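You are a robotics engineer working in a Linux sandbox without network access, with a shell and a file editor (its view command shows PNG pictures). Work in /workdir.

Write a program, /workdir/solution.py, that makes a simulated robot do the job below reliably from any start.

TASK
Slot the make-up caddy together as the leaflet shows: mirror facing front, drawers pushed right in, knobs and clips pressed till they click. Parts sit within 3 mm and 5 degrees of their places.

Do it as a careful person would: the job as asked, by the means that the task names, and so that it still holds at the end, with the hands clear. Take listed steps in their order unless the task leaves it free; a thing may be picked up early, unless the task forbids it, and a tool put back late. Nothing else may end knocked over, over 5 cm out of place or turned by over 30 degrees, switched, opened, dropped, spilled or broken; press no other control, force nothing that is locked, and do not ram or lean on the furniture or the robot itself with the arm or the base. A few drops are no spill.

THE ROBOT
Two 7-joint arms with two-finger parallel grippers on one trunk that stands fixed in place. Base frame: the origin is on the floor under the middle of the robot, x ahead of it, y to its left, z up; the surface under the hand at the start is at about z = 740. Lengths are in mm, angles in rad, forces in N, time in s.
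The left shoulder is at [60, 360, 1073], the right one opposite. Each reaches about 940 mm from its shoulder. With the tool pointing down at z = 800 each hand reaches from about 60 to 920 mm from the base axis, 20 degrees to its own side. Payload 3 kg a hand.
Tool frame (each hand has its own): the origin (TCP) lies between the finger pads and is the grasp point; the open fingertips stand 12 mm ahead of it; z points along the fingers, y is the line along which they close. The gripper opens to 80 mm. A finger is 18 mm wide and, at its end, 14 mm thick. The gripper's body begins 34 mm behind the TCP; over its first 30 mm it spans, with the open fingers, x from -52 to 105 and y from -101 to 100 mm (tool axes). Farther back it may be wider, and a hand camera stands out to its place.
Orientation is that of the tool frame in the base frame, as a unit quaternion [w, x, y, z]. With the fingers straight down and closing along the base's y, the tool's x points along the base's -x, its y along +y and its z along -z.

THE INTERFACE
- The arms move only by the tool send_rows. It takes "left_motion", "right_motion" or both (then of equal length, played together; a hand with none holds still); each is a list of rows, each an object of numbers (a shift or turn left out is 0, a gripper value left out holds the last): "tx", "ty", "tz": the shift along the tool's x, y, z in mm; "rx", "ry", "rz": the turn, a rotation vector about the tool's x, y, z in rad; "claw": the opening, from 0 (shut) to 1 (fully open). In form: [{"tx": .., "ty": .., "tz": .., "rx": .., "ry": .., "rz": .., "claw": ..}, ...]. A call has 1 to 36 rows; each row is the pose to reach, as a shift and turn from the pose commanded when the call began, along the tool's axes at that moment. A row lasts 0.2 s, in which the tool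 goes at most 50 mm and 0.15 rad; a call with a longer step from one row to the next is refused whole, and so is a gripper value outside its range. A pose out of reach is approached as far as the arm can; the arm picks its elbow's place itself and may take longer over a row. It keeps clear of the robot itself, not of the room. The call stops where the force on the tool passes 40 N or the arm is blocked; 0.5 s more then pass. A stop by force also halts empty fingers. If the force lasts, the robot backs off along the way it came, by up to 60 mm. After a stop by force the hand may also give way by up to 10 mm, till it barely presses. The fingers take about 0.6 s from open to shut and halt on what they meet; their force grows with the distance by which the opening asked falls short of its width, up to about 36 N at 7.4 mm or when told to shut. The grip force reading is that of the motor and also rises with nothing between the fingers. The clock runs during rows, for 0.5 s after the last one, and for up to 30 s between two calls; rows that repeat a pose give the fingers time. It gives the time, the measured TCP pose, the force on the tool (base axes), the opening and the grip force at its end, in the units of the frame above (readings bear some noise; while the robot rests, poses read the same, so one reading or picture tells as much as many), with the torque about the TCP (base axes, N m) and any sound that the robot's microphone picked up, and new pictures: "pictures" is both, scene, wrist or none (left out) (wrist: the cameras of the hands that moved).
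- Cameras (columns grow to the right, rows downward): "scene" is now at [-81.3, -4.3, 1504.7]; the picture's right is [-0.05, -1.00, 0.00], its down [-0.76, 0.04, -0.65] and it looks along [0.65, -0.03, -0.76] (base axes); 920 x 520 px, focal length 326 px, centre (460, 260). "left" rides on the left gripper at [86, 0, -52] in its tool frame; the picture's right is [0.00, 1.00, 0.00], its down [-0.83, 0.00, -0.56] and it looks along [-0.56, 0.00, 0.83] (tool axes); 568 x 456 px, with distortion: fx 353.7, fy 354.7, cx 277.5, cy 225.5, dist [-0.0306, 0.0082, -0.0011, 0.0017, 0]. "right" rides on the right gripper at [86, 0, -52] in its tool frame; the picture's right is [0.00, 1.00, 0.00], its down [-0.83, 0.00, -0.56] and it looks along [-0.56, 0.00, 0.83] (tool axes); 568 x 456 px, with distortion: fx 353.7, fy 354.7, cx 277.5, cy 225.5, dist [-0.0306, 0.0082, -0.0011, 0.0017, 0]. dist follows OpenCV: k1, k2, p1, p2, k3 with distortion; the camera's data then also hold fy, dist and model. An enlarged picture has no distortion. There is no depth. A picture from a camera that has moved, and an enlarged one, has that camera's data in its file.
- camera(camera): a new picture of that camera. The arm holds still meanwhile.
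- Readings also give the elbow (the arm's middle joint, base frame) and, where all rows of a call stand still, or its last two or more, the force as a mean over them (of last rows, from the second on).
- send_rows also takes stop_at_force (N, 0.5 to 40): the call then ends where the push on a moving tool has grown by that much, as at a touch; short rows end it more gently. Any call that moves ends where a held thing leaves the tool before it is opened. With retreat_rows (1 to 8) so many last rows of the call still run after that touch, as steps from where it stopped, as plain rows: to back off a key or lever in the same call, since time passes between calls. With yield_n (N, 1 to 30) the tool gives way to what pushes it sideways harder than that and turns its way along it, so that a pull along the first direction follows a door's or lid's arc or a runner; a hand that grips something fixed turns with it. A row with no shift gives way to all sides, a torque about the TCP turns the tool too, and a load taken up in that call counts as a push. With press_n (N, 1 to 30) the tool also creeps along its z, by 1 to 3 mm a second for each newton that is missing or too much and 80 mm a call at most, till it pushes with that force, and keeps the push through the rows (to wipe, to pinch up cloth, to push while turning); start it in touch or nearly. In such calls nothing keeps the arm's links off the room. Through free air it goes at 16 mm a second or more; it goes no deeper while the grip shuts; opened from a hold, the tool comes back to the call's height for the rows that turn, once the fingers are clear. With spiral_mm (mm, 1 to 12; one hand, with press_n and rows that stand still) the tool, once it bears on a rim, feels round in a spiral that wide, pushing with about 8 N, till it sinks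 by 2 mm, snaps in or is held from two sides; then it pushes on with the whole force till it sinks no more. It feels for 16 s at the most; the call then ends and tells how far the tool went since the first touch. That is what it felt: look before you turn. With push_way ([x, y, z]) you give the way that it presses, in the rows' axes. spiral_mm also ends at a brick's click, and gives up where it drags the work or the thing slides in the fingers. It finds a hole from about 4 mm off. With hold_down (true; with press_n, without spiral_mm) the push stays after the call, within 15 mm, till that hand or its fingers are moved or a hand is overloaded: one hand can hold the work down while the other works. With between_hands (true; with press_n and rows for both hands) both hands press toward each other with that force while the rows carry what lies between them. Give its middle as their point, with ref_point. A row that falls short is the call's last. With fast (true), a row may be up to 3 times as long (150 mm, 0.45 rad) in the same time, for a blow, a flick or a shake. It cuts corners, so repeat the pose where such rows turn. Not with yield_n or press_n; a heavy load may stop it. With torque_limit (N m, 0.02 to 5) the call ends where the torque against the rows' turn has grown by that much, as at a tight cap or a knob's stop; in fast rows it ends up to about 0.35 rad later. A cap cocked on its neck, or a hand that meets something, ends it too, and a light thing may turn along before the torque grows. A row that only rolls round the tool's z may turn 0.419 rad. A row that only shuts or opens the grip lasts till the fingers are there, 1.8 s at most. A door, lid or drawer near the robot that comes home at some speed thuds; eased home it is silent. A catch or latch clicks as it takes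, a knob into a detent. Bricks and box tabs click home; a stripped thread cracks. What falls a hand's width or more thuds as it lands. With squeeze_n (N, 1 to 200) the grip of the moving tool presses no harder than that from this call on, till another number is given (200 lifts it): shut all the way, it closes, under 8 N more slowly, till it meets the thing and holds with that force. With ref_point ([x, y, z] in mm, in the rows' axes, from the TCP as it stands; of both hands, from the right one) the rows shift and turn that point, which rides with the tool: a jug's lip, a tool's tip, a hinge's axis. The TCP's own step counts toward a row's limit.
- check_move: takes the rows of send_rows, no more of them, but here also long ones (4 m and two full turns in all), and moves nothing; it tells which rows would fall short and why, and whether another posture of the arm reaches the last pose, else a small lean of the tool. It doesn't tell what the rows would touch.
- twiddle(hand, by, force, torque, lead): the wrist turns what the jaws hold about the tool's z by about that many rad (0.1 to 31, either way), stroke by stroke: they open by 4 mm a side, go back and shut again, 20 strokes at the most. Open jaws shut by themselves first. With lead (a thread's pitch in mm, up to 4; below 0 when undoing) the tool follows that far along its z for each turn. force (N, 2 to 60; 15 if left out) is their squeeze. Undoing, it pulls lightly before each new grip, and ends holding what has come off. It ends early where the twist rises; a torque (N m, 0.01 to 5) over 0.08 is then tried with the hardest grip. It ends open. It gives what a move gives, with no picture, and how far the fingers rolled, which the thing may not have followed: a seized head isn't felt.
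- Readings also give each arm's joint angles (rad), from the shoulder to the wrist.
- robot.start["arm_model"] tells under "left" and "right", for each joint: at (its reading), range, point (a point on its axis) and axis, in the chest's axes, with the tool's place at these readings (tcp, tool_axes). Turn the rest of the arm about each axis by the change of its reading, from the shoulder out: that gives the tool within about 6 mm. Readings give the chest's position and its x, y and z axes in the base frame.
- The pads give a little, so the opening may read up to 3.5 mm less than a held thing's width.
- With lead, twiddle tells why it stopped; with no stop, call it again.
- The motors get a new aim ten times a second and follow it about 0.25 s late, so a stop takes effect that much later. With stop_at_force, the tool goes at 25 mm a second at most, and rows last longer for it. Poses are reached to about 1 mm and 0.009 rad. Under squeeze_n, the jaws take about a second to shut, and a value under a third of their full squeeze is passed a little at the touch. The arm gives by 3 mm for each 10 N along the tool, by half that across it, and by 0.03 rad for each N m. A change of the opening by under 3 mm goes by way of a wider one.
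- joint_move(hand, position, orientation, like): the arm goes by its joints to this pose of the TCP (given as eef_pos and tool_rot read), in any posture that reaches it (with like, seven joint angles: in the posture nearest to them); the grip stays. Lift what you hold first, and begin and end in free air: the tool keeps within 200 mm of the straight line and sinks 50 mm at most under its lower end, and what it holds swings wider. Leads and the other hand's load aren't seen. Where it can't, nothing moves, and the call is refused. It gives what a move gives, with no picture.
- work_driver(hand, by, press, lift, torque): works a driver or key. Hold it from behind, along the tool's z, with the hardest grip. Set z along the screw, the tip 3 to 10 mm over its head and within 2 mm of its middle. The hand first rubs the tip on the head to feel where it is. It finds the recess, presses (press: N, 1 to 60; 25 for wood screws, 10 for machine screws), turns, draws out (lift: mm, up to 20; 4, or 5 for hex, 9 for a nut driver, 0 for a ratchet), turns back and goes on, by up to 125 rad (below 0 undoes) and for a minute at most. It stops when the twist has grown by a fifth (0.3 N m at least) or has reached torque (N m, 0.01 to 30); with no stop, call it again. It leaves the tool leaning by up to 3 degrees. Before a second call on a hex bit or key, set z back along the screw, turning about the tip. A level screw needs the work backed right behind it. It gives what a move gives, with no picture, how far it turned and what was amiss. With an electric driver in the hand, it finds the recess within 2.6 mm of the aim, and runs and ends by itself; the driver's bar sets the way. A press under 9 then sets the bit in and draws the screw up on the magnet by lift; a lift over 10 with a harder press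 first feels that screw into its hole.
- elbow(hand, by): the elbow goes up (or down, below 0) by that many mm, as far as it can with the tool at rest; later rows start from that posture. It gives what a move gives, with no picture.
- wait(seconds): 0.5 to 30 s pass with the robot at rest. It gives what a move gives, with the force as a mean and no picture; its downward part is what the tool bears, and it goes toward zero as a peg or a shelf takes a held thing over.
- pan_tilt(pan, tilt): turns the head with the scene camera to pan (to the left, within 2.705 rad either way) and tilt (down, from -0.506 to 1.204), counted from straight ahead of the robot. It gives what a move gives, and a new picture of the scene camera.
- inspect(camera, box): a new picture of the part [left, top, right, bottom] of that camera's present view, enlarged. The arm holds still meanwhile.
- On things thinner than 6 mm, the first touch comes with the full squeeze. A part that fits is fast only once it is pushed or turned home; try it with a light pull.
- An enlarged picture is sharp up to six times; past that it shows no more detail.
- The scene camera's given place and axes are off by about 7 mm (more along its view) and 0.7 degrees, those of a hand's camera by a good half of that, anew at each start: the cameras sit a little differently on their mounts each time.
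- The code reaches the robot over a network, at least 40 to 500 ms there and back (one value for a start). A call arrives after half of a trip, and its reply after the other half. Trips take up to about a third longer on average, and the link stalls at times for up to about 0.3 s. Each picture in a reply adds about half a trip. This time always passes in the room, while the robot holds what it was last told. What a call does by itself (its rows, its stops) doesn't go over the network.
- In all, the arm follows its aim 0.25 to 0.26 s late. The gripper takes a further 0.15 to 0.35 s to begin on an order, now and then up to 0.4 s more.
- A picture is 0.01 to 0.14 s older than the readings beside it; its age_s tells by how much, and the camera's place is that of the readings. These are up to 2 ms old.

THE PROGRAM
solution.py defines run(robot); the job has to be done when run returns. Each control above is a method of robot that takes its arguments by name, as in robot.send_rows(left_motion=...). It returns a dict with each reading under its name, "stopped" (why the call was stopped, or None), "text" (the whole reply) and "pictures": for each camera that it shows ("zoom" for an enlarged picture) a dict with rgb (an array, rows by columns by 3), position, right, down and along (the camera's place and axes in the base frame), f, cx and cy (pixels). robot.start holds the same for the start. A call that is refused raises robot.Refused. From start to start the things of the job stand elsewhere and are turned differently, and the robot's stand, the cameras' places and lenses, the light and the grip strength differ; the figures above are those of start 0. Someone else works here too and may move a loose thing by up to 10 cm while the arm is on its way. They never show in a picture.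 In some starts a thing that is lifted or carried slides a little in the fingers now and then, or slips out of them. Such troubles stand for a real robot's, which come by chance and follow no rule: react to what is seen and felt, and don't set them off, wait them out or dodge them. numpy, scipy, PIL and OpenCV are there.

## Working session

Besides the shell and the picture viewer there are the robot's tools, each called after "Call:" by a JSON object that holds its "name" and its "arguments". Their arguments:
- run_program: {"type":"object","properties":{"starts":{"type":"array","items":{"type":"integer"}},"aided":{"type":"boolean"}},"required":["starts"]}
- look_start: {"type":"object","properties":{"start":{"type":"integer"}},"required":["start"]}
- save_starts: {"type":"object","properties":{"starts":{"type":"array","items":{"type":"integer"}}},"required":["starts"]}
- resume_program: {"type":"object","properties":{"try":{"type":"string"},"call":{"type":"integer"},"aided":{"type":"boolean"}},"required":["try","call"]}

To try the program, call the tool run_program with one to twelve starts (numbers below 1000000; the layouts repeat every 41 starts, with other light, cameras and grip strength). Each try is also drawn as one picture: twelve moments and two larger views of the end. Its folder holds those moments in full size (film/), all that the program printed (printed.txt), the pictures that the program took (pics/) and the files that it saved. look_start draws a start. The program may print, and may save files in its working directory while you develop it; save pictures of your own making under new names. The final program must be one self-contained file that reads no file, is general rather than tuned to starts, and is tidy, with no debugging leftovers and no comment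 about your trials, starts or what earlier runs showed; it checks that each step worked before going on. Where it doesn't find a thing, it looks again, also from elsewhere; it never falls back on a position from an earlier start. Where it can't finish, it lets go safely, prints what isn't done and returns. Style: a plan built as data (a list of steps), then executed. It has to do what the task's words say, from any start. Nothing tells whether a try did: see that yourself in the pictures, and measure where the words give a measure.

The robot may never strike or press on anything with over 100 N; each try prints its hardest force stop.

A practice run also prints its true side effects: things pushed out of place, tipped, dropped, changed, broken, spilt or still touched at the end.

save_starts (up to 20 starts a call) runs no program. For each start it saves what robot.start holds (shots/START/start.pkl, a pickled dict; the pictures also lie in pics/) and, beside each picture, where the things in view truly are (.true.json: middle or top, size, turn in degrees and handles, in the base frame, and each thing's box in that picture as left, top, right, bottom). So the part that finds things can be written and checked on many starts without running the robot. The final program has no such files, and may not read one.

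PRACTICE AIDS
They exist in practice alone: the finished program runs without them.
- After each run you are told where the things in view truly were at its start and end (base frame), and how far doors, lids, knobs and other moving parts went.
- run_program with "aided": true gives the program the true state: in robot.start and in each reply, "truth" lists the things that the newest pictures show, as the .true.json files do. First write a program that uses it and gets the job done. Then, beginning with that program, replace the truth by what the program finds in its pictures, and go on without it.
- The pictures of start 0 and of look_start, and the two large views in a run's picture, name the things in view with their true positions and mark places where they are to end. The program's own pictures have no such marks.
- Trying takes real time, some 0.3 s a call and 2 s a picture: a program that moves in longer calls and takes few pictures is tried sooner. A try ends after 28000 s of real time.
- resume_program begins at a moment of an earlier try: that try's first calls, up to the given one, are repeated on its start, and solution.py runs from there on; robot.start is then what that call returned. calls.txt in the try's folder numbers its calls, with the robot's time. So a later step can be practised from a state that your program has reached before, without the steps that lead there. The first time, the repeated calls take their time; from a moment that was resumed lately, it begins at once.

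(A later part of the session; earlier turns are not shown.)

```bash
cd /workdir; cat src/75_turn.py src/77_room.py src/80_set.py
```

```text
# ---------------------------------------------------------------------- turning the caddy

WORK_SPOT = np.array([485., -65.])      # where both hands get at the caddy well, its front to the right
BASE_RIM = BASE.skin[BASE.skin[:, 2] == -4]


def choose_site(bench, movable=()):
    """The place nearest to the work spot that is free of all but the movable shapes."""
    base = bench['base']
    sites = twist([(x, y, base.pose[2, 3], 0, 0, 0) for x in range(455, 520, 10) for y in range(-145, 10, 10)])
    others = [body for body in bench.scene if body not in bench.riders(base) and body.shape not in movable]
    cost = np.linalg.norm(sites[:, :2, 3] - WORK_SPOT, axis=1) + 8 * (25 - room_for(BASE_RIM, sites, others, 25))
    return sites[cost.argmin()]


def sliding_way(bench, site):
    """Poses of the base on a short and free way over the table to the site."""
    base, dice = bench['base'], np.random.default_rng(0)
    others = [body for body in bench.scene if body not in bench.riders(base)]
    start, end = np.r_[base.pose[:2, 3], heading(base.pose)], np.r_[site[:2, 3], 0]
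    ways = []
    for count in range(400):
        end[2] = count % 2 * np.sign(start[2]) * 360
        stops = [start + f * (end - start) + np.r_[dice.normal(size=2) * count / 6, 0]
                 for f in np.sort(dice.choice([0, dice.random(), 1], 2))]
        corners = np.array([start, *stops, end])
        lengths = np.linalg.norm(np.diff(corners, axis=0) * [1, 1, 2.4], axis=1)
        steps = np.vstack([np.linspace(a, b, int(n / 12) + 2)[1:] for a, b, n in zip(corners, corners[1:], lengths)])
        poses = twist(np.c_[steps[:, :2], np.tile([site[2, 3], 0, 0], (len(steps), 1)), steps[:, 2]])
        room = room_for(BASE_RIM, np.array([base.pose, *poses]), others, 25)
        wanted = np.minimum(room[0] + 3 * np.arange(len(room)), min(room[-1], 20))
        if bench.work_area(poses[:, :3, 3] - [130, 0, 0]).all():
            ways.append((lengths.sum() + 150 * np.maximum(wanted - room, 0).max(), poses))
    if not ways:
        raise Trouble('there is no way to slide the base')
    return min(ways, key=lambda way: way[0])[1]


def turn_caddy(bench, handle, grasps):
    """Slides the base to its site by a wall that stands in it, with as many grips as the wrist needs."""
    base, handle, site = bench['base'], bench[handle], choose_site(bench)
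    for _ in range(5):
        distance, angle = gap(base.pose, site)
        if distance < 8 and angle < 3:
            return
        whole_way, caddy = sliding_way(bench, site), bench.riders(base)
        for share, hand in itertools.product((1, .6, .3), (bench.left, bench.right)):
            way = whole_way[:int(np.ceil(share * len(whole_way)))]
            later = [handle.pose, *thinned(way, 12) @ handle.local]
            if best_grasp(bench, hand, handle, grasps, later, caddy)[1]:
                break
        bench.park(hand.other)
        grip(bench, hand, handle, grasps, later, caddy)
        held = inv(base.pose) @ hand.aimed
        hand.line(*(way @ held), pace=5, stop_at_force=15)
        base.pose = levelled(hand.pose @ inv(held), base.pose[2, 3])
        let_go(hand, base)
        view = bench.look(hand, base.points, distances=(300,))
        if not view or fit([Guess(caddy, ON_TABLE * [3, 3, 1, 1, 1, 4])], [view], bench.scene) < .55:
            bench.locate([base], base.middle)
    raise Trouble('the base could not be turned to its site')


# ---------------------------------------------------------------------- making room

ALL_ROUND = range(0, 360, 15)
TURNS = (0, 45, -45, 90, -90, 135, -135, 180)
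KNOB_GRASPS = (grips([(0, 0, 14)], (54, 35), 14, yaw=90, back=6, turns=ALL_ROUND)
               + grips([(0, 0, 13)], (66, 56, 80), 14, yaw=90, back=9, turns=(90, 270)))
CLIP_GRASPS = grips([(0, 0, 15.5)], (0, 15, -15, 30, -30), 24, yaw=90, turns=(0, 180))
AWKWARD = -7        # a grasp of less merit is worth the trouble of moving the thing first
LANE = Shape(None, [block(-90, 90, -230, -64, -12, 50)], step=0)       # where the drawers are lined up

MOVABLE = (KNOB, CLIP, CUP, DRAWER)


def loose_things(bench):
    return [body for body in bench.scene if body.shape in MOVABLE and not body.parent]


def on_its_head(shape, pose):
    return shape is KNOB and pose[2, 2] < -.9


def ways_to_move(thing, level):
    """Grasps for moving a loose thing, each set with its pose over a spot as it is let go, and as it then lies."""
    spot = frame(*thing.middle[:2], min(thing.points[:, 2]))
    if on_its_head(thing.shape, thing.pose):
        yield (grips([(0, 0, 4.4)], (135,), 14, yaw=90, back=3.5, turns=ALL_ROUND),
               frame(z=9.4, rx=108) @ frame(z=-11.75), frame(y=11.75, z=6.5, ry=88, rz=-90))
    if thing.shape is CUP:
        grasps = grips([(0, 0, 96)], (0, 20, -20), 38) + grips([(0, 0, 96)], (0, 20, -20), 48, yaw=90)
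    elif thing.shape is DRAWER:
        grasps = (grips([(43.25, 0, 31), (-43.25, 0, 31)], (0, 20, -20), 3.5, yaw=90)
                  + grips([(0, 48.25, 31)], (0, 20, -20), 3.5))
    else:
        grasps = []
        for yaw in range(0, 180, 15):
            width = np.ptp(place(inv(spot @ frame(rz=yaw)), thing.points)[:, 1])
            height = max(np.ptp(thing.points[:, 2]) * (thing.pose[2, 3] > level + 20), 15)
            for grasp in grips([(0, 0, height)], (0, 15, -15, 30, -30), width, yaw):
                grasps.append(replace(grasp, pose=inv(thing.pose) @ spot @ grasp.pose, cost=grasp.cost + width / 8 - 1.5,
                                      leeway=width - 8))
    yield grasps, inv(spot) @ thing.pose, inv(spot) @ thing.pose


def merit(bench, job, part=None):
    """How well the job's part, or a twin of it, can be taken and set in as things stand, and by which hand."""
    part, path = part or bench[job.part], job.path(bench['base'].pose)
    loose = [body for body in loose_things(bench) if body.name != part.name]
    if part.shape is DRAWER and room_for(part.shape.skin, np.array(path[:2]), loose, 5).min() < 4:
        return -np.inf, ''
    return max((best_grasp(bench, getattr(bench, hand), part, job.grasps, path)[0], hand) for hand in job.hands)


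def finished(bench, site):
    """The bench as it will be with the boards and drawers in the caddy at the site."""
    future = bench.imagined({'base': site})
    future.things.update({name: Body(name, bench[name].shape, job.home, future['base'])
                          for name, job in bench.jobs.items() if bench[name].shape not in (KNOB, CLIP, CUP)})
    return future


def free_spots(bench, hand, thing, site):
    """Places on the table that suit the hand and have room all round, the best first."""
    others = [body for body in {*bench.scene, *finished(bench, site).scene} if body.name != thing.name]
    others.append(Body('lane', LANE, site))
    spots = twist([(x, hand.side * y, bench.racks[2, 3], 0, 0, 0) for x in range(350, 740, 20) for y in range(40, 400, 20)])
    spots = spots[bench.work_area(spots[:, :3, 3] + [-60, hand.side * 130, 0])]
    room = np.minimum(room_for(np.array([[0, 0, 8.]]), spots, others, 200) - thing.shape.size / 2 + 75,
                      room_for(np.array([[0, 0, 80.]]), spots, others, 200))
    wish = (450, hand.side * (300 if hand.name in bench.jobs[thing.name].hands else 100))
    cost = np.linalg.norm(spots[:, :2, 3] - wish, axis=1) + 8 * np.maximum(115 - room, 0)
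    for _ in range(4):
        spot = spots[cost.argmin()]
        yield spot
        cost[np.linalg.norm(spots[:, :3, 3] - spot[:3, 3], axis=1) < 60] = np.inf


def moves(bench, thing, site):
    """Ways to put a loose thing elsewhere: hand, grasps, its pose as it is let go and as it then lies."""
    hands = sorted((bench.left, bench.right), key=lambda hand: hand.name not in bench.jobs[thing.name].hands)
    for (grasps, *poses), hand in itertools.product(ways_to_move(thing, bench.racks[2, 3]), hands):
        taking = best_grasp(bench, hand, thing, grasps, [thing.pose])[0]
        if np.isfinite(taking):
            for spot, turn in itertools.product(free_spots(bench, hand, thing, site), TURNS):
                goal, lying = (spot @ frame(rz=turn) @ pose for pose in poses)
                if best_grasp(bench, hand, thing, grasps, [raised(goal, 40), goal])[0] > min(taking - 1, -4):
                    yield hand, grasps, goal, lying


def set_aside(bench, thing, site):
    """Puts a loose thing where it is out of the way and good to take. Tells whether there was a way to."""
    future, best = finished(bench, site), None
    for hand, grasps, goal, lying in moves(bench, thing, site):
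        if merit(future.imagined({thing.name: lying}), bench.jobs[thing.name])[0] > AWKWARD:
            best = hand, grasps, goal
            break
        if not best and gap(goal, thing.pose)[0] > 70:
            best = hand, grasps, goal
        if on_its_head(thing.shape, lying):
            break
    if best:
        hand, grasps, goal = best
        take(bench, hand, thing, grasps, [raised(goal, 40), goal])
        put_down(bench, hand, goal)
        bench.locate([thing], goal[:3, 3], 80)
    return bool(best)


def put_down(bench, hand, goal):
    tool = goal @ inv(hand.load.local)
    bench.travel(hand, raised(tool, 40))
    hand.line(raised(tool, 15))
    hand.line(tool, pace=2, stop_at_force=4)
    let_go(hand, None)


def clear_site(bench, turned):
    """Sets aside what lies on the caddy's site, or could not be taken from beside the finished caddy."""
    site = bench['base'].pose if turned else choose_site(bench, movable=MOVABLE)
    for thing in loose_things(bench):
        near = room_for(BASE_RIM, site[None], [thing], 80)[0] < (75 if thing.shape is CUP else 20)
        small = thing.shape in (KNOB, CLIP) and thing.middle[2] < bench.racks[2, 3] + 20
        if near or small and merit(finished(bench, site), bench.jobs[thing.name])[0] < AWKWARD:
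            set_aside(bench, thing, site)


def make_room(bench, job):
    """Sees to it that the job's part can be taken, and returns the hand for it.
    Of loose parts that are alike, the one that is best to take gets the job's name."""
    part = bench[job.part]
    for _ in range(4):
        loose = sorted(loose_things(bench), key=lambda body: np.linalg.norm(body.middle - part.middle))
        twins = [body for body in loose if body.shape is part.shape] if part in loose else [part]
        (rating, hand), best = max(((merit(bench, job, twin), twin) for twin in twins), key=lambda rated: rated[0])
        if np.isfinite(rating):
            part.local, best.local = best.local, part.local
            return getattr(bench, hand)
        in_the_way = (body for body in loose if body is part or np.isfinite(merit(bench.imagined({body.name: None}), job)[0]))
        if not any(set_aside(bench, body, bench['base'].pose) for body in in_the_way):
            break
    raise Trouble(f'there is no room to grip the {part.name}')


# ---------------------------------------------------------------------- setting a part in

IN_HAND = np.array([2, .3, 2, .4, 2, .4])       # how a part may be off between the pads, along the tool's axes
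ON_TABLE = np.array([1.5, 1.5, .4, .05, .05, .6])
IN_PLACE = np.array([.5, .5, .4, .7, .7, .3])


@dataclass
class Job:
    """How one part gets to its place. Offsets are (x, y, z and turns) from home, in the caddy's frame."""
    part: str
    hands: tuple
    home: np.ndarray
    grasps: list
    approach: list          # offsets on the way to the last one, at which the part is lined up
    entry: tuple = ()       # offsets from there on to where it is let go, if that is not home
    mates: tuple = ()       # the parts it has to meet, if not just the base
    way: tuple = (0, 0, -1)
    force: float = 8.
    pushes: tuple = ()      # how the fingertips can push it home
    backstop: tuple = ()    # how the other hand backs the back board meanwhile
    clicks: bool = False

    def pose(self, offset):
        """The part's pose in the caddy's frame at that offset."""
        return frame(*(self.home[:3, 3] + offset[:3]), *offset[3:]) @ frame(*-self.home[:3, 3]) @ self.home

    @property
    def last(self):
        return self.entry[-1] if self.entry else (0, 0, 0)

    def path(self, caddy):
        """The part's poses on its way into the caddy."""
        return [caddy @ self.pose(offset) for offset in (*self.approach, *self.entry, self.last)]


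def sight(bench, hand, job, views):
    """Fits the held part and the caddy to the views. Returns the frame that the part has to be brought to."""
    part, base = hand.load, bench['base']
    mates = [bench[name] for name in job.mates]
    caddy = bench.riders(base)
    held, whole = Guess([part], IN_HAND, hand.pose), Guess(caddy, ON_TABLE)
    fit([held, whole], views, bench.scene)
    if held.support < .55 or whole.support < .55:
        held, whole = Guess([part], IN_HAND * [3, 1, 3, 1, 3, 1], hand.pose), Guess(caddy, ON_TABLE * [6, 6, 1, 1, 1, 6])
        fit([held, whole], views, bench.scene)
    if held.support < .45:
        raise Trouble(f'the {part.name} is not seen in the hand')
    if whole.support < .45:
        raise Trouble('the caddy is not where it was')
    if not mates:
        return base.pose
    refine([Guess([part], IN_HAND / 2, hand.pose), Guess([b for b in caddy if b not in mates], ON_TABLE / 2)]
           + [Guess([mate], IN_PLACE, base.pose @ frame(*bench.jobs[mate.name].home[:3, 3])) for mate in mates], views, bench.scene)
    offsets = []
    for mate in mates:
        nearest = mate.shape.skin[part.shape.nearness(place(inv(part.pose) @ mate.pose, mate.shape.skin), 200).argmin()]
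        offsets.append(place(mate.pose, nearest) - place(base.pose @ bench.jobs[mate.name].home, nearest))
    return shifted(base.pose, np.mean(offsets, 0))


def post_observer(bench, hand, points, poses):
    """Brings the other hand's camera to where it sees the points across this hand's line of sight."""
    joints = hand.arm.follow(np.array([[hand.pose, *poses]]), hand.joints[None])[0][0, 1:]
    avoid = [body for pose, posture in zip(poses, joints) for body in hand.bodies(pose, posture)]
    middle = points.mean(0)
    own = unit((hand.pose @ hand.camera.mount)[:3, 3] - middle)

    def across(eye):
        return .8 * np.linalg.norm(np.cross(unit(eye - middle), own)) + .3 * abs(unit(eye - middle) @ hand.pose[:3, 1])

    pose = bench.vantage(hand.other, points, slopes=(22, 35, 48), distances=(290, 380), avoid=avoid, merit=across)
    if pose is None:
        raise Trouble('there is no place to watch from')
    if gap(pose, hand.other.pose)[0] > 5:
        bench.travel(hand.other, pose)
    hand.other.spread(FULL_OPENING)


def both_views(bench, hand, part):
    points = padded(np.vstack([part.points, bench['base'].points]), 8)
    return [hand.picture(points), hand.other.picture(points)]


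def reach_for(bench, hand, part, touching, way, later):
    """Brings the shut fingers to 12 mm short of the part, and returns their pose in its frame."""
    touch = best_grasp(bench, hand, part, touching, [part.pose, later])[1]
    if not touch:
        raise Trouble(f'there is no room to push on the {part.name}')
    start = shifted(part.pose @ touch.pose, -12 * way)
    bench.travel(hand, backed(start, 40))
    hand.spread(0)
    hand.line(start, pace=10)
    return touch.pose


def draw_back(hand, way):
    hand.line(shifted(hand.pose, -10 * way), pace=4)
    hand.line(backed(hand.aimed, 60))


def set_in(bench, hand, job):
    """Brings the held part to where it is let go."""
    part, target = hand.load, bench['base'].pose

    def tool(offset):
        return target @ job.pose(offset) @ inv(part.local)

    lined_up = job.approach[-1]
    bench.travel(hand, tool(job.approach[0]))
    for attempt in range(4):
        watched = np.vstack([place(target @ job.pose(offset), thinned(part.shape.skin, 200))
                             for offset in (lined_up, job.last)])
        post_observer(bench, hand, watched, [hand.pose, tool(lined_up), tool(job.last), backed(tool(job.last), 70)])
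        if not attempt and len(job.approach) > 1:
            target = sight(bench, hand, job, both_views(bench, hand, part))
            hand.line(*map(tool, job.approach), pace=5, stop_at_force=6)
        target = sight(bench, hand, job, both_views(bench, hand, part))
        way, back_board = target[:3, :3] @ job.way, bench['back board']
        if job.backstop:
            touch = reach_for(bench, hand.other, back_board, job.backstop, -way, back_board.pose)
            hand.other.line(back_board.pose @ touch, pace=2, stop_at_force=3)
        hand.trim(tool(lined_up))
        beyond = 0 if any(job.last) else job.force * (.5 if job.backstop else .3)
        passed = [hand.aimed]
        for pose in (*map(tool, job.entry[:-1]), shifted(tool(job.last), beyond * way)):
            if not hand.line(pose, pace=2, stop_at_force=job.force):
                break
            passed.append(pose)
        missing = (tool(job.last) - hand.pose)[:3, 3]
        arrived = np.linalg.norm(missing - way * min(missing @ way, 0)) < 3
        if arrived:
            hand.ease()
        else:
            hand.line(*passed[:len(job.entry) or 1][::-1], pace=4)
        if job.backstop:
            draw_back(hand.other, -way)
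        if arrived:
            return
    raise Trouble(f'the {part.name} does not go in')


def push_home(bench, hand, job):
    """Pushes a part the rest of its way with the fingertips."""
    part, caddy = bench[job.part], bench['base'].pose
    way = caddy[:3, :3] @ job.way
    home = shifted(part.pose, way * ((caddy @ job.home - part.pose)[:3, 3] @ way))
    touch = reach_for(bench, hand, part, job.pushes, way, home)
    hand.line(shifted(home @ touch, (1 + .3 * job.force) * way), pace=2, stop_at_force=job.force)
    part.pose = home
    draw_back(hand, way)
    hand.spread(FULL_OPENING)


def misplacement(bench, hand, part):
    """How far (mm, degrees) a part in the caddy is from its home, by new pictures."""
    rest = [body for body in bench.riders(bench['base']) if body is not part]
    views = both_views(bench, hand, part)
    fit([Guess(rest + [part], ON_TABLE)], views, bench.scene)
    guess = Guess([part], (1.5, 1.5, 2, 1.5, 1.5, 1.5))
    fit([guess, Guess(rest, ON_TABLE / 3)], views, bench.scene)
    middle = frame(*part.shape.middle)
    return gap(bench.jobs[part.name].home @ middle, part.local @ middle) if guess.support > .5 else (np.inf, np.inf)


def mount(bench, job):
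    """Fetches a part, sets it in and checks it."""
    hand, part, base = make_room(bench, job), bench[job.part], bench['base']
    take(bench, hand, part, job.grasps, job.path(base.pose))
    with hand.reserved():
        set_in(bench, hand, job)
        let_go(hand, base)
        hand.spread(FULL_OPENING)
        if job.backstop:
            post_observer(bench, hand, part.points, [hand.pose])
    for _ in range(3):
        distance, angle = misplacement(bench, hand, part)
        print(f'{part.name}: {distance:.1f} mm and {angle:.1f} degrees from its place')
        if distance < 2 and angle < 3:
            return
        if job.pushes and np.isfinite(distance):
            push_home(bench, hand, job)
    raise Trouble(f'the {part.name} does not sit right')
```

```bash
cd /workdir; cat src/90_plan.py dev/wrap.py dev/build.py
```

```text
# ---------------------------------------------------------------------- the plan

LEFT, RIGHT = ('left',), ('right',)
SIDES = {'right': 1, 'left': -1}
POST_WALLS, SIDE_WALLS = ('right post wall', 'left post wall'), ('right side wall', 'left side wall')
POST_GRASPS = grips([(20, 0, 150)], (0, 10, -10))
LEANS = (0, 3, -3)


def post_wall_job(side):
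    return Job(f'{side} post wall', LEFT, frame(48.5 * SIDES[side], rz=90), POST_GRASPS,
               [(0, 0, 110), (0, 0, 12)], pushes=touches([(20, 0, 160.5)], (0,), yaw=90))


def side_wall_job(side):
    return Job(f'{side} side wall', LEFT, frame(113.5 * SIDES[side], rz=90),
               grips([(38, 0, 75), (47, 0, 75)], (30, 20)),
               [(0, 0, 110), (0, 0, 12)], pushes=touches([(40, 0, 84)], (30, 20)))


def back_board_job():
    return Job('back board', RIGHT, frame(y=47),
               grips([(x, 0, 82) for x in (0, 12, -12, 70, -70)], (0, 15, -15, 30, -30, 45, -45), turns=(0, 180), leans=LEANS),
               [(0, 0, 180), (0, 0, 93)], mates=POST_WALLS + SIDE_WALLS, force=12,
               pushes=touches([(12, 0, 84), (-12, 0, 84)], (0,)))


def pocket_front_job(side):
    out = SIDES[side]
    return Job(f'{side} pocket front', LEFT, frame(87.5 * out, -46, rz=90 - 90 * out), grips([(10.5, 0, 48)], (0,)),
               [(3 * out, 0, 110), (3 * out, 0, 55)], [(.3 * out, 0, 55), (0, 0, 4.5)], (f'{side} side wall',),
               pushes=touches([(11, 0, 44)], (0,)))


def divider_job(side):
    out = SIDES[side]
    return Job(f'{side} divider', LEFT, frame(87.5 * out, rz=90 - 90 * out), grips([(1.5, 0, 64)], (20,)),
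               [(3 * out, 0, 175), (3 * out, 0, 73)], [(.3 * out, 0, 73), (0, 0, 0)], (f'{side} side wall',),
               pushes=touches([(0, 0, 64)], (20,)))


def shelf_job():
    return Job('shelf', RIGHT, frame(0, -3.5, 42.5),
               grips([(-20.5, -34.75, z) for z in (8, 13.5)], (3,), 25.5, turns=(0, 180)), [(0, -42, 78, 0, 20)],
               [(0, -42, 24, 0, 20), (0, -42, 20), (0, -42, 0), (0, -36, 0)], POST_WALLS, (0, 1, 0), 5,
               touches([(0, -47.5, 2.5)], (-60, -50), yaw=90))


def window_board_job():
    return Job('window board', RIGHT, frame(0, -7, 88.5), grips([(0, -39.9, z) for z in (9, 13.5)], (0, 10, -10), 21.75),
               [(0, 0, 100, 0, 20), (0, 0, 31, 0, 20), (0, 0, 28), (0, 0, 11)], mates=POST_WALLS,
               pushes=touches([(0, -39.9, 5)], (0,)))


def drawer_job(which, floor):
    return Job(f'{which} drawer', RIGHT, frame(0, -5.5, floor),
               grips([(x, -27, 33) for x in (43.25, -43.25)], (-30, -20, -38), 3.5, yaw=90),
               [(0, -125, 30), (0, -114, 2)], [(0, -105, 1), (0, -104, -.3), (0, -42, -.3)], POST_WALLS, (0, 1, 0), 4,
               touches([(0, -50, 24)], (-50, -40, -60), yaw=90))


def knob_job(which, floor):
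    level = floor + 18.5
    return Job(f'{which} knob', RIGHT, frame(0, -55.5, level, rx=90),
               KNOB_GRASPS,
               [(0, -40, 0), (0, -14, 0)], mates=(f'{which} drawer',), way=(0, 1, 0), force=20,
               backstop=touches([(0, 2.5, level)], (50, 40, 60), yaw=90), clicks=True)


def mirror_job():
    return Job('mirror', LEFT, frame(0, 20, 111.5), grips([(0, 0, 73)], (0, 15, -15, 30, -30, 45, -45), 6, leans=LEANS),
               [(0, 0, 70), (0, 0, 28)], mates=POST_WALLS, force=5, pushes=touches([(0, 0, 74)], (0,)))


def clip_job(side):
    return Job(f'{side} clip', RIGHT + LEFT, frame(48.5 * SIDES[side], 20, 150.5, rz=90),
               CLIP_GRASPS,
               [(0, 0, 50), (0, 0, 16)], mates=(f'{side} post wall',), force=20,
               pushes=touches([(0, -4 * SIDES[side], 12.7)], (0,), yaw=90), clicks=True)


def cup_job():
    return Job('cup', LEFT, frame(-81, 23.5), grips([(-7, 0, 100.5)], (-25, -35), 38, turns=(0, 180)),
               [(-5, 0, 180), (-3, 0, 95)], force=5)


PLAN = [
    ('find the parts', survey),
    ('right post wall', mount, post_wall_job('right')),
    ('clear the site', clear_site, False),
    ('turn the base to the hands', turn_caddy, 'right post wall', POST_GRASPS),
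    ('left post wall', mount, post_wall_job('left')),
    ('clear round the caddy', clear_site, True),
    ('right side wall', mount, side_wall_job('right')),
    ('left side wall', mount, side_wall_job('left')),
    ('back board', mount, back_board_job()),
    ('right pocket front', mount, pocket_front_job('right')),
    ('left pocket front', mount, pocket_front_job('left')),
    ('right divider', mount, divider_job('right')),
    ('left divider', mount, divider_job('left')),
    ('shelf', mount, shelf_job()),
    ('window board', mount, window_board_job()),
    ('lower drawer', mount, drawer_job('lower', 0)),
    ('upper drawer', mount, drawer_job('upper', 47.5)),
    ('lower knob', mount, knob_job('lower', 0)),
    ('upper knob', mount, knob_job('upper', 47.5)),
    ('mirror', mount, mirror_job()),
    ('right clip', mount, clip_job('right')),
    ('left clip', mount, clip_job('left')),
    ('cup', mount, cup_job()),
]
JOBS = [step[2] for step in PLAN if step[1] is mount]


def run(robot):
    bench = Bench(robot, JOBS)
    for index, (_, action, *arguments) in enumerate(PLAN):
        try:
            action(bench, *arguments)
        except Trouble as trouble:
            print(f'Stopped: {trouble}.')
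            print('Not done: ' + '; '.join(step[0] for step in PLAN[index:]) + '.')
            return
    print('The caddy is assembled.')


# ===== development wrapper =====
import pickle, time, traceback, copy, base64, zlib, sys
np.set_printoptions(precision=2, suppress=True, linewidth=170)
class Dev:
    n = 0; calls = 0; clock = 0.; truth = {}; f = None; quiet = 0; bench = None; t0 = time.time(); keep = True
def log(*a):
    if Dev.f is None: Dev.f = open('log.txt', 'w')
    print(*a, file=Dev.f, flush=True)
def say(*a): log(*a); print(*a)
def overlay(view, bodies, scene):
    im = np.clip(view.rgb[..., ::-1] * 1.2, 0, 255).astype(np.uint8); k = 1.5
    im = cv2.resize(im, None, fx=k, fy=k, interpolation=cv2.INTER_CUBIC)
    P, D = view.edges_of(bodies, scene) if bodies else ([], [])
    if len(P):
        px, d, n = view.across(P, D); off, cl = view.nearest_edge(px, n, 1.5)
        ok = (cl > .3) & (abs(off) < 2.5 * np.hypot(.4, .15 * view.focal / d))
        for p, o in zip(px, ok): cv2.circle(im, tuple(np.int32(((p + .5) * k - .5) * 16)), 14, (0, 255, 0) if o else (0, 0, 255), -1, cv2.LINE_AA, 4)
    return np.ascontiguousarray(im[::-1, ::-1]) if view.pose[2, 1] > 0 else im
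SHAPES = {id(v): k for k, v in list(globals().items()) if isinstance(v, Shape)}
SHAPES.update({id(r[1]): f'RACKS[{i}][1]' for i, r in enumerate(RACKS)})
def pack(b): return (b.name, SHAPES.get(id(b.shape)) or ((b.shape.solids[0].centres, b.shape.solids[0].radii) if isinstance(b.shape.solids[0], Balls) else None), b.pose)
def packview(v): return dict(png=cv2.imencode('.webp', v.rgb, [cv2.IMWRITE_WEBP_QUALITY, 97])[1], f=v.focal, c=v.centre, pose=v.pose, screens=[pack(b) for b in v.screens], cast=v.cast)
_init = View.__init__
def _vinit(self, picture, pose, screens=(), cast=(0, 0)): _init(self, picture, pose, screens, cast); self.cast = cast
View.__init__ = _vinit
_fit, _find = fit, find
def fit(guesses, views, scene):
    Dev.n += 1; tag = f'f{Dev.n:03d}'
    pickle.dump(dict(views=[packview(v) for v in views], scene=[pack(b) for b in scene], guesses=[([pack(b) for b in g.bodies], g.spread, g.anchor) for g in guesses]), open(tag + '.pkl', 'wb'))
    t = time.time(); r = _fit(guesses, views, scene)
    log(f'  {tag} {time.time() - t:.1f}s', *[f'| {g.bodies[0].name} {g.step} sup {g.support:.2f} n {g.seen}' for g in guesses])
    ims = [overlay(v, sum((g.bodies for g in guesses), []), scene) for v in views]
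    cv2.imwrite(tag + '.jpg', np.hstack([cv2.resize(i, (i.shape[1] * 684 // i.shape[0], 684)) for i in ims]), [1, 88])
    return r
def find(group, view, others, level, inside):
    Dev.n += 1; tag = f'f{Dev.n:03d}'
    pickle.dump(dict(views=[packview(view)], scene=[pack(b) for b in others], find=(group[0].name, SHAPES[id(group[0].shape)]), level=level, racks=Dev.bench.racks), open(tag + '.pkl', 'wb'))
    t = time.time(); q, pose = _find(group, view, others, level, inside)
    log(f'  {tag} {time.time() - t:.1f}s find {group[0].name} q {q:.2f}', None if pose is None else untwist(pose))
    b = [] if pose is None else [Body('x', group[0].shape, pose)]
    cv2.imwrite(tag + '.jpg', overlay(view, b, b + others), [1, 88])
    return q, pose
class Tap:
    def __init__(s, robot): s._r = robot; s.start = robot.start; s.Refused = robot.Refused
    def __getattr__(s, name):
        def call(**kw):
            r = getattr(s._r, name)(**kw); Dev.calls += 1
            tr = r.get('truth'); tr = tr.get('things') if isinstance(tr, dict) else tr
            if tr: Dev.truth = tr
            if 'clock' in r: Dev.clock = r['clock']
            h = kw.get('hand') or ('left' if 'left_motion' in kw else 'right' if 'right_motion' in kw else None)
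            if h:
                rows = kw.get(h + '_motion') or [{}]; opt = {k: v for k, v in kw.items() if not k.endswith('_motion') and k not in ('hand', 'position', 'orientation', 'like')}
                last = np.array([rows[-1].get(k, 0) for k in ('tx', 'ty', 'tz')])
                extra = [l for l in r['text'].split('\n') if (':' not in l[:22] or 'ound' in l) and 'joints allow' not in l]
                log(f'#{Dev.calls} {Dev.clock:.1f} {h[0]} {name[:5]} n{len(rows)} {last.round(1)}', rows[-1].get('claw', ''), opt or '', '->', np.array(r[h + '_eef_pos']), 'F', np.array(r[h + '_wrist_force']), 'T', np.array(r[h + '_torque']), 'w', r[h + '_grip_width'], ('STOP ' + r['stopped']) if r['stopped'] else '', ' '.join(extra)[:300])
            return r
        return call
_binit = Bench.__init__
def _bench(self, robot, jobs): _binit(self, robot, jobs); Dev.bench = self
Bench.__init__ = _bench
_ls = least_squares
def least_squares(*a, **k):
    r = _ls(*a, **k); log('  ls', r.x, 'rms', np.std(r.fun[:-18]) * .4); return r
def state_of(b):
    par = lambda p: None if p is None else p.name
    return dict(things=[(n, SHAPES[id(t.shape)], t.local, par(t.parent)) for n, t in b.things.items()], racks=b.racks, calls=Dev.calls,
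                cams={c.name: (c.mount, c.cast, c.focal, c.centre, c.size) for c in (b.left.camera, b.right.camera, b.head)},
                loads={h.name: h.load and h.load.name for h in (b.left, b.right)}, arms={h.name: h.arm.__dict__ for h in (b.left, b.right)})
def restore(b, st):
    hands = {'left': b.left, 'right': b.right}
    b.things = {n: Body(n, eval(s), l) for n, s, l, p in st['things']}
    for n, s, l, p in st['things']: b[n].parent = hands.get(p) or b.things.get(p)
    set_racks(b, st['racks'])
    b.head = Camera.__new__(Camera); b.head.name, b.head.robot = 'scene', b.robot
    for c in (b.left.camera, b.right.camera, b.head): c.mount, c.cast, c.focal, c.centre, c.size = st['cams'][c.name]
    for n, h in hands.items(): h.load = b.things.get(st['loads'][n])
    Dev.calls = st['calls']
_rate = best_grasp
def best_grasp(bench, hand, part, *a):
    t = time.time(); m, g = _rate(bench, hand, part, *a); log(f'  grasp {time.time() - t:.1f}s {m:.1f}', hand.name, part.name, g and f'{g.pose[:3, 3]} z {g.pose[:3, 2]} x {g.pose[:3, 0]} turn {g.turn} lean {g.lean}'); return m, g
_mis = misplacement
def misplacement(bench, hand, part):
    H = bench.jobs[part.name].home; r = _mis(bench, hand, part); log('  PLACED', part.name, untwist(frame(*-H[:3, 3]) @ part.local @ inv(H) @ frame(*H[:3, 3])), np.array(r)); return r
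_sight = sight
def sight(bench, hand, job, views):
    r = _sight(bench, hand, job, views); log('  sight: mates off', untwist(inv(bench['base'].pose) @ r)[:3], 'in hand', untwist(hand.load.local @ hand.grasp.pose)); return r
RESUME = None; STOP = None; HOOK = None
_run = run
def run(robot):
    if RESUME:
        st = pickle.loads(zlib.decompress(base64.b64decode(RESUME))); start = dict(robot.start)
        start.update(arm_model=st['arm_model'], pictures={h: dict(position=[0, 0, 0], along=[0, 0, 1], down=[0, 1, 0], f=1, cx=0, cy=0, rgb=np.zeros((2, 2, 3))) for h in ('left', 'right')})
        if 'left_eef_pos' not in start: start.update({k: v for k, v in robot.wait(seconds=.5).items() if k != 'pictures'})
        tap = Tap(robot); tap.start = start
    else: tap = Tap(robot)
    def wrapped(k, label, action):
        def go(bench, *a):
            if RESUME and k == FIRST and not bench.things: restore(bench, st)
            if k:
                pickle.dump(dict(state_of(bench), k=k, arm_model=tap.start['arm_model']), open(f'state{k:02d}.pkl', 'wb'))
            log(f'== step {k} {label} calls {Dev.calls} clock {Dev.clock:.0f} real {time.time() - Dev.t0:.0f}')
            try: return action(bench, *a)
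            except Trouble as e: log('TROUBLE', e); raise
        return go
    PLAN[:] = [(s[0], wrapped(k, s[0], s[1]), *s[2:]) for k, s in enumerate(PLAN)][FIRST if RESUME else 0:STOP]
    if HOOK: PLAN.append(('hook', wrapped(STOP or 99, 'hook', HOOK)))
    try: _run(tap)
    except Exception: say(traceback.format_exc())
    log(f'end clock {Dev.clock:.0f} real {time.time() - Dev.t0:.0f} calls {Dev.calls}')
    b = Dev.bench
    for t in b.scene: log(t.name, getattr(t.parent, 'name', None), untwist(t.local))
import glob,sys,argparse,zlib,base64,pickle
a=argparse.ArgumentParser(); a.add_argument('--final',action='store_true'); a.add_argument('--resume'); a.add_argument('--stop',type=int); a.add_argument('--hook'); a.add_argument('--first',type=int); a=a.parse_args()
s=''.join(open(f).read() for f in sorted(glob.glob('/workdir/src/[0-9]*.py')))
if not a.final:
    s+=open('/workdir/dev/wrap.py').read()
    if a.resume:
        r,k=a.resume.split(':'); raw=open(glob.glob(f'/workdir/runs/{r}*/state{int(k):02d}.pkl')[0],'rb').read()
        s+=f'RESUME = {base64.b64encode(zlib.compress(raw))!r}\n'; s+=f'FIRST = {a.first or int(k)}\n'; print('resume at call',pickle.loads(raw)['calls'])
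    if a.stop: s+=f'STOP = {a.stop}\n'
    if a.hook: s+=open(f'/workdir/dev/{a.hook}').read()+'\nHOOK = hook\n'
compile(s,'solution.py','exec'); open('/workdir/solution.py','w').write(s); print(s.count('\n'),'lines')
```

```bash
cd /workdir; ls runs/017_start3 | grep -v '^f[0-9]'; ls runs/017_start3/film; cat runs/017_start3/printed.txt | tail; grep -n "divider\|pocket front" runs/017_start0/log.txt | grep -v "grasp" | cut -c1-200; sed -n '/== step 11/,/== step 12/p' runs/017_start2/log.txt | cut -c1-220
```

```text
calls.txt
film
film.png
log.txt
pics
printed.txt
solution.py
state01.pkl
state02.pkl
state03.pkl
state04.pkl
state05.pkl
state06.pkl
state07.pkl
state08.pkl
00_0s.png
01_17s.png
02_44s.png
03_67s.png
04_89s.png
05_112s.png
06_152s.png
07_186s.png
08_222s.png
09_264s.png
10_339s.png
11_398s.png
right post wall: 0.7 mm and 0.3 degrees from its place
left post wall: 0.9 mm and 0.3 degrees from its place
right side wall: 0.7 mm and 0.2 degrees from its place
left side wall: 0.4 mm and 0.3 degrees from its place
Stopped: the right hand met something on its way.
Not done: back board; right pocket front; left pocket front; right divider; left divider; shelf; window board; lower drawer; upper drawer; lower knob; upper knob; mirror; right clip; left clip; cup.
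314:== step 9 right pocket front calls 234 clock 482 real 665
321:  f062 0.1s | right pocket front [ 0.19 -0.08 -0.04 -0.13 -0.07 -0.12] sup 0.96 n 75
331:  f063 0.9s | right pocket front [-0.87 -0.16  0.39 -0.35  0.2   0.44] sup 0.95 n 215 | base [-0.21  0.79 -0.11  0.06 -0.06 -0.01] sup 0.85 n 2035
334:  f064 1.0s | right pocket front [ 0.18  0.15 -0.04 -0.28 -0.17 -0.29] sup 0.94 n 212 | base [-0.03 -0.34  0.06  0.07 -0.02  0.05] sup 0.88 n 1863
345:  f066 0.5s | right pocket front [ 0.12 -0.48 -3.87  0.57  0.28  0.54] sup 0.89 n 171 | base [-0.01  0.02  0.    0.    0.    0.01] sup 0.84 n 1976
346:  PLACED right pocket front [-0.04  0.14  0.02  0.44  0.37  0.66] [0.08 0.87]
347:== step 10 left pocket front calls 262 clock 538 real 760
355:  f068 0.1s | left pocket front [ 0.27  0.04  0.03  0.09 -0.05  0.05] sup 0.95 n 75
365:  f069 0.8s | left pocket front [ 0.64  0.03  0.18  0.23 -0.06  0.18] sup 0.97 n 200 | base [ 1.13  0.02  0.28 -0.02 -0.04 -0.16] sup 0.89 n 2114
368:  f070 0.9s | left pocket front [-0.36 -0.21 -0.08  0.17 -0.16  0.01] sup 0.95 n 202 | base [-0.31  0.27 -0.04  0.01  0.05  0.06] sup 0.91 n 1867
382:  f072 0.7s | left pocket front [ 0.53  0.46 -6.25 -0.08 -0.83  0.23] sup 0.96 n 169 | base [-0.01 -0.04  0.03 -0.    0.01 -0.01] sup 0.88 n 2027
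383:  PLACED left pocket front [-0.48 -0.11  0.06  0.11  0.02  0.14] [0.5  0.18]
384:== step 11 right divider calls 294 clock 598 real 847
392:  f074 0.1s | right divider [ 0.65  0.02  0.26  0.1  -0.18 -0.  ] sup 0.99 n 117
402:  f075 0.9s | right divider [-0.87  0.01  0.65 -0.05  0.3  -0.09] sup 0.93 n 171 | base [-0.66 -0.53 -0.32 -0.09  0.08 -0.03] sup 0.88 n 2776
405:  f076 1.4s | right divider [-0.02 -0.1   0.22 -0.03 -0.05 -0.14] sup 0.94 n 204 | base [ 0.29  0.13  0.14  0.05 -0.11 -0.04] sup 0.88 n 2503
417:  f078 0.6s | right divider [-0.46  0.25 -0.24 -0.   -0.07 -0.34] sup 0.97 n 231 | base [ 0.04 -0.03  0.01  0.    0.    0.01] sup 0.88 n 2356
418:  PLACED right divider [ 0.4   0.29  0.01  0.03 -0.09 -0.25] [0.44 0.27]
419:== step 12 left divider calls 324 clock 668 real 942
449:  f082 0.1s | left divider [-0.27  0.08 -0.15  0.06 -0.03 -0.06] sup 1.00 n 117
459:  f083 0.9s | left divider [ 0.21  0.1  -0.17 -0.17  0.17 -0.07] sup 0.99 n 183 | base [ 0.4   0.27 -0.38 -0.06 -0.03  0.01] sup 0.90 n 2678
462:  f084 0.9s | left divider [ 0.42  0.1  -0.01 -0.07 -0.04 -0.04] sup 0.95 n 212 | base [-0.2  -0.02  0.17  0.03  0.06  0.02] sup 0.88 n 2381
468:  f085 0.9s | left divider [-0.31  0.04 -0.06 -0.23 -0.03 -0.09] sup 0.97 n 212 | base [ 0.4  -0.65  0.09 -0.    0.02  0.2 ] sup 0.86 n 2382
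480:  f087 0.6s | left divider [-0.19  0.11 -0.29 -0.09  0.02 -0.27] sup 0.99 n 190 | base [-0.08 -0.04  0.01  0.   -0.    0.03] sup 0.87 n 2229
481:  PLACED left divider [-0.01 -0.59  0.17 -0.03 -0.05 -0.29] [0.6 0.3]
564:right pocket front base [ 87.46 -45.86   0.02   0.44   0.37   0.66]
565:left pocket front base [ -87.98  -46.11    0.06   -0.04    0.16 -179.86]
566:right divider base [87.9   0.29  0.01  0.03 -0.09 -0.25]
567:left divider base [-87.51  -0.59   0.17  -0.08   0.05 179.71]
== step 11 right divider calls 278 clock 568 real 771
  grasp 0.1s -5.9 left right divider [ 1.5  0.  64. ] z [-0.34  0.   -0.94] x [ 0.94 -0.   -0.34] turn 0 lean 0
  grasp 0.1s -5.9 left right divider [ 1.5  0.  64. ] z [-0.34  0.   -0.94] x [ 0.94 -0.   -0.34] turn 0 lean 0
#279 572.8 l send_ n7 [  -0.2   -0.4 -116. ]   -> [ 389.9 -111.2  990.3] F [ 0.5 -0.7 -0.5] T [-0.03  0.03 -0.02] w 80.0  
#280 579.4 l joint n1 [0 0 0]   -> [745.8  68.4 990.5] F [-1.  -0.3 -0.4] T [-0.01  0.01 -0.02] w 80.0  
#281 581.6 l send_ n7 [ 36.6   0.3 100.6]   -> [745.2  68.4 883.4] F [-0.4 -0.2  0.9] T [ 0.   -0.03 -0.01] w 80.0  
#282 583.0 l send_ n1 [0 0 0] 0.625  -> [745.2  68.2 883.4] F [ 0.6 -0.5  0.2] T [-0.02  0.01 -0.03] w 50.2  
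  f073 0.4s | pocket rack [ 0.4   0.98 -0.13  0.02  0.06  0.08] sup 0.74 n 587
  f074 0.1s | right divider [-0.05 -0.2  -0.   -0.22 -0.03  0.12] sup 0.90 n 117
#284 585.5 l send_ n1 [0 0 0] 0.2125  -> [745.2  68.1 883.5] F [0.5 0.1 0.3] T [0.   0.02 0.01] w 17.0  
#285 587.2 l send_ n4 [-0.9 -0.7 48.5]   -> [745.8  85.7 837.4] F [-0.4 -0.1 -0.1] T [-0.02  0.02  0.04] w 17.0  
#286 589.4 l send_ n7 [ 0.  0. 22.]  {'stop_at_force': 8} -> [746.3  93.  817.2] F [-0.3  0.  -0.4] T [-0.02  0.    0.04] w 17.0  
#287 590.6 l send_ n1 [0 0 0] 0.0  -> [746.3  92.9 817.3] F [ 0.  -0.1 -0.7] T [ 0.01  0.01 -0.02] w 4.4  
#288 593.2 l send_ n9 [ -9.6   0.1 -26.3]  {'stop_at_force': 12} -> [746.3  93.4 845. ] F [0.6 0.7 0.6] T [-0.02 -0.05 -0.03] w 4.4  
#289 596.5 l send_ n11 [ -65.1    0.4 -178.4]   -> [ 746.1   94.  1034.9] F [-0.6  0.4 -0.6] T [-0.02 -0.05 -0.01] w 4.4  
#290 603.6 l joint n1 [0 0 0]   -> [ 580.  -65. 1035.] F [ 0.1  0.1 -0.9] T [ 0.02  0.   -0.01] w 4.4  
#291 605.2 l send_ n4 [15.4  0.1 42. ]   -> [579.7 -65.3 990.7] F [0.4 1.2 0.9] T [0.01 0.01 0.  ] w 4.4  
#292 608.2 r joint n1 [0 0 0]   -> [ 608.6 -225.4  932.8] F [-0.4  0.4  0. ] T [-0.01  0.02  0.  ] w 80.1  
  f075 0.9s | right divider [ 0.42  0.04 -0.15 -0.1   0.19  0.08] sup 0.94 n 185 | base [-0.49  0.22 -0.16 -0.15 -0.05  0.02] sup 0.85 n 2856
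  sight: mates off [-0.31 -0.19  0.14] in hand [ 0.49  0.03 -0.14 -0.13  0.22  0.09]
#295 615.8 l send_ n23 [33.6 -0.5 96.2]  {'stop_at_force': 6} -> [578.8 -64.5 888.1] F [-0.3 -0.5 -0.1] T [ 0.01 -0.02  0.02] w 4.4  
  f076 0.9s | right divider [-0.34  0.09  0.07  0.01 -0.    0.05] sup 0.92 n 216 | base [-0.15 -0.22  0.09  0.    0.06  0.05] sup 0.82 n 2635
  sight: mates off [-0.47  0.03  0.03] in hand [ 0.26  0.13 -0.14 -0.11  0.22  0.15]
#298 619.3 l send_ n2 [ 0.3 -0.1  0. ]   -> [578.8 -64.5 888. ] F [ 1.  -0.5 -1.4] T [0.   0.02 0.  ] w 4.4  
#299 620.5 l send_ n2 [ 0.1 -0.  -0.1]   -> [579.1 -64.4 888.3] F [0.2 0.1 0.1] T [-0.01 -0.03 -0.02] w 4.4  
#300 621.8 l send_ n2 [-0.   0.   0.1]   -> [579.  -64.4 888. ] F [ 0.4 -0.2  0. ] T [ 0.03 -0.01  0.03] w 4.4  
#301 623.0 l send_ n2 [-0.   0.  -0.1]   -> [579.1 -64.4 888.1] F [ 0.   0.2 -0.4] T [0. 0. 0.] w 4.4  
#302 624.4 l send_ n3 [-2.6  0.   0.9]  {'stop_at_force': 8.0} -> [576.4 -64.2 888.7] F [-0.3  0.2 -0.7] T [-0.02  0.02  0.01] w 4.4  
#303 632.4 l send_ n36 [23.7  0.2 65.3]  {'stop_at_force': 8.0} -> [576.  -64.1 819.3] F [ 0.  -0.5  0.1] T [ 0.03 -0.04 -0.01] w 4.4  
#304 634.0 l send_ n4 [2.  0.  5.6]  {'stop_at_force': 8.0} -> [576.4 -64.4 816. ] F [-1.3  1.3  5.8] T [ 0.04  0.13 -0.01] w 4.4  
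#305 635.4 l send_ n3 [-0.6 -0.1 -3.2]   -> [576.3 -64.4 816.1] F [-1.5 -0.2  0.9] T [-0.01  0.05 -0.03] w 4.4  
#306 636.8 l send_ n1 [0 0 0] 0.2125  -> [576.9 -64.5 816. ] F [-0.6 -0.5  0.2] T [ 0.01 -0.01 -0.01] w 17.3  
#307 638.8 l send_ n6 [  0.  -0. -25.]   -> [585.8 -64.3 839.9] F [ 0.   0.2 -0.8] T [0.03 0.03 0.02] w 17.3  
#308 640.4 l send_ n4 [  0.   0. -45.]   -> [600.2 -64.5 881.8] F [ 0.3 -1.2  0.3] T [-0.03 -0.02 -0.03] w 17.3  
#309 642.1 l send_ n1 [0 0 0] 1.0  -> [600.2 -64.5 881.6] F [ 0.1  0.3 -0.4] T [0.04 0.02 0.03] w 79.5  
  f077 0.8s | base [ 0.47 -0.08  0.07  0.04  0.01  0.04] sup 0.83 n 2637
  f078 0.6s | right divider [-0.47  0.07 -0.77  0.35  0.2  -0.02] sup 0.96 n 231 | base [-0.04  0.02  0.01 -0.   -0.    0.02] sup 0.85 n 2404
  PLACED right divider [-0.22  0.02  0.12  0.11 -0.12 -0.32] [0.3  0.36]
== step 12 left divider calls 311 clock 642 real 876
```

View /workdir/runs/017_start2/f085.jpg

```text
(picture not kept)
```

View /workdir/runs/017_start3/film.png

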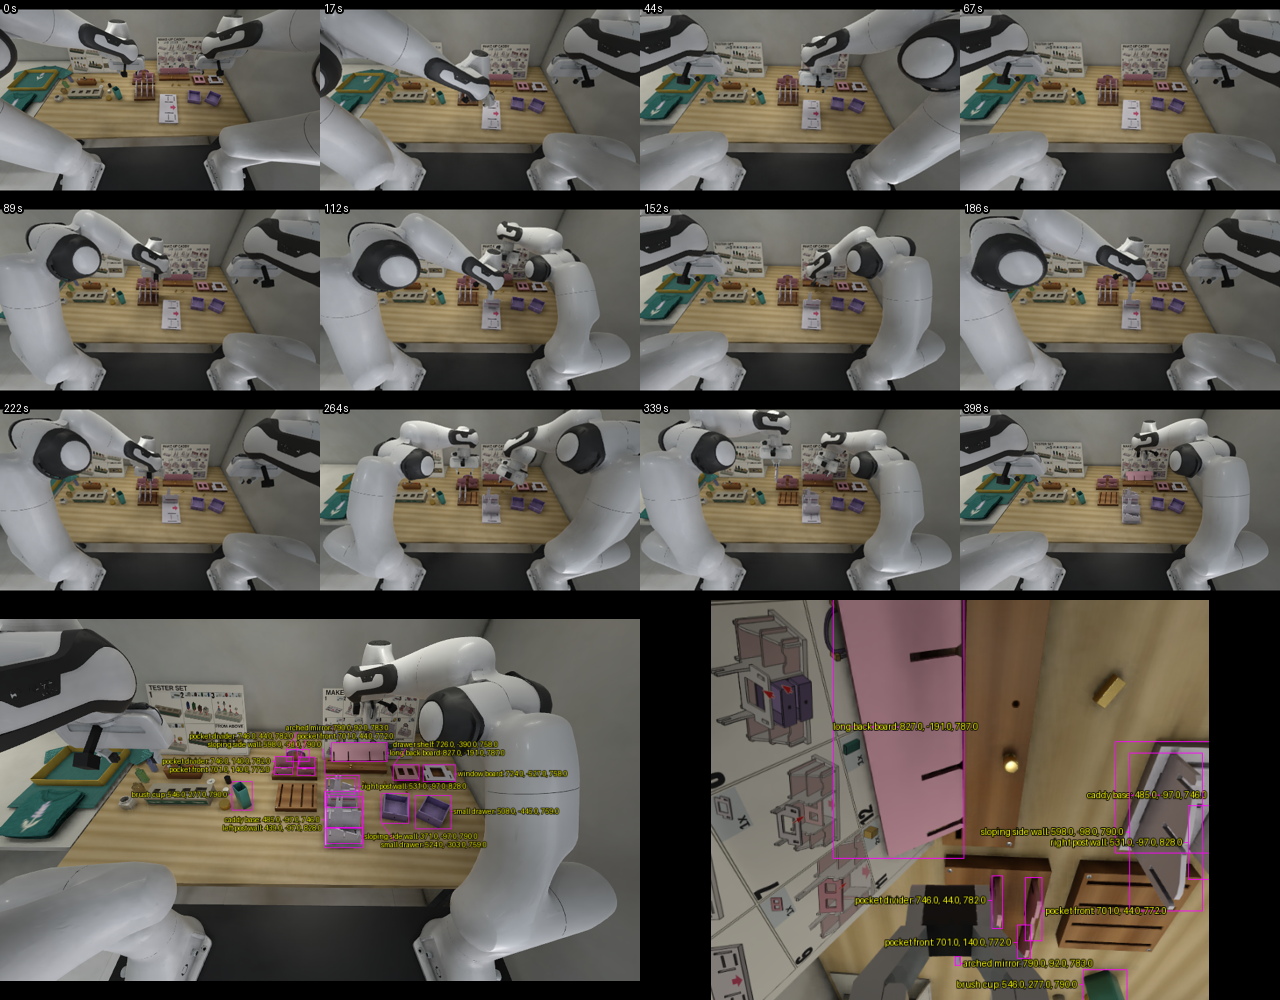

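```bash
cd /workdir; tail -5 runs/017_start3/calls.txt | cut -c1-600; grep -h -i "sound\|thud\|click" runs/*/log.txt | head
```

```text
191 389.2 s send_rows
192 390.6 s send_rows
193 393.0 s send_rows
194 395.8 s joint_move
195 398.1 s send_rows
```

View /workdir/runs/017_start0/f096.jpg

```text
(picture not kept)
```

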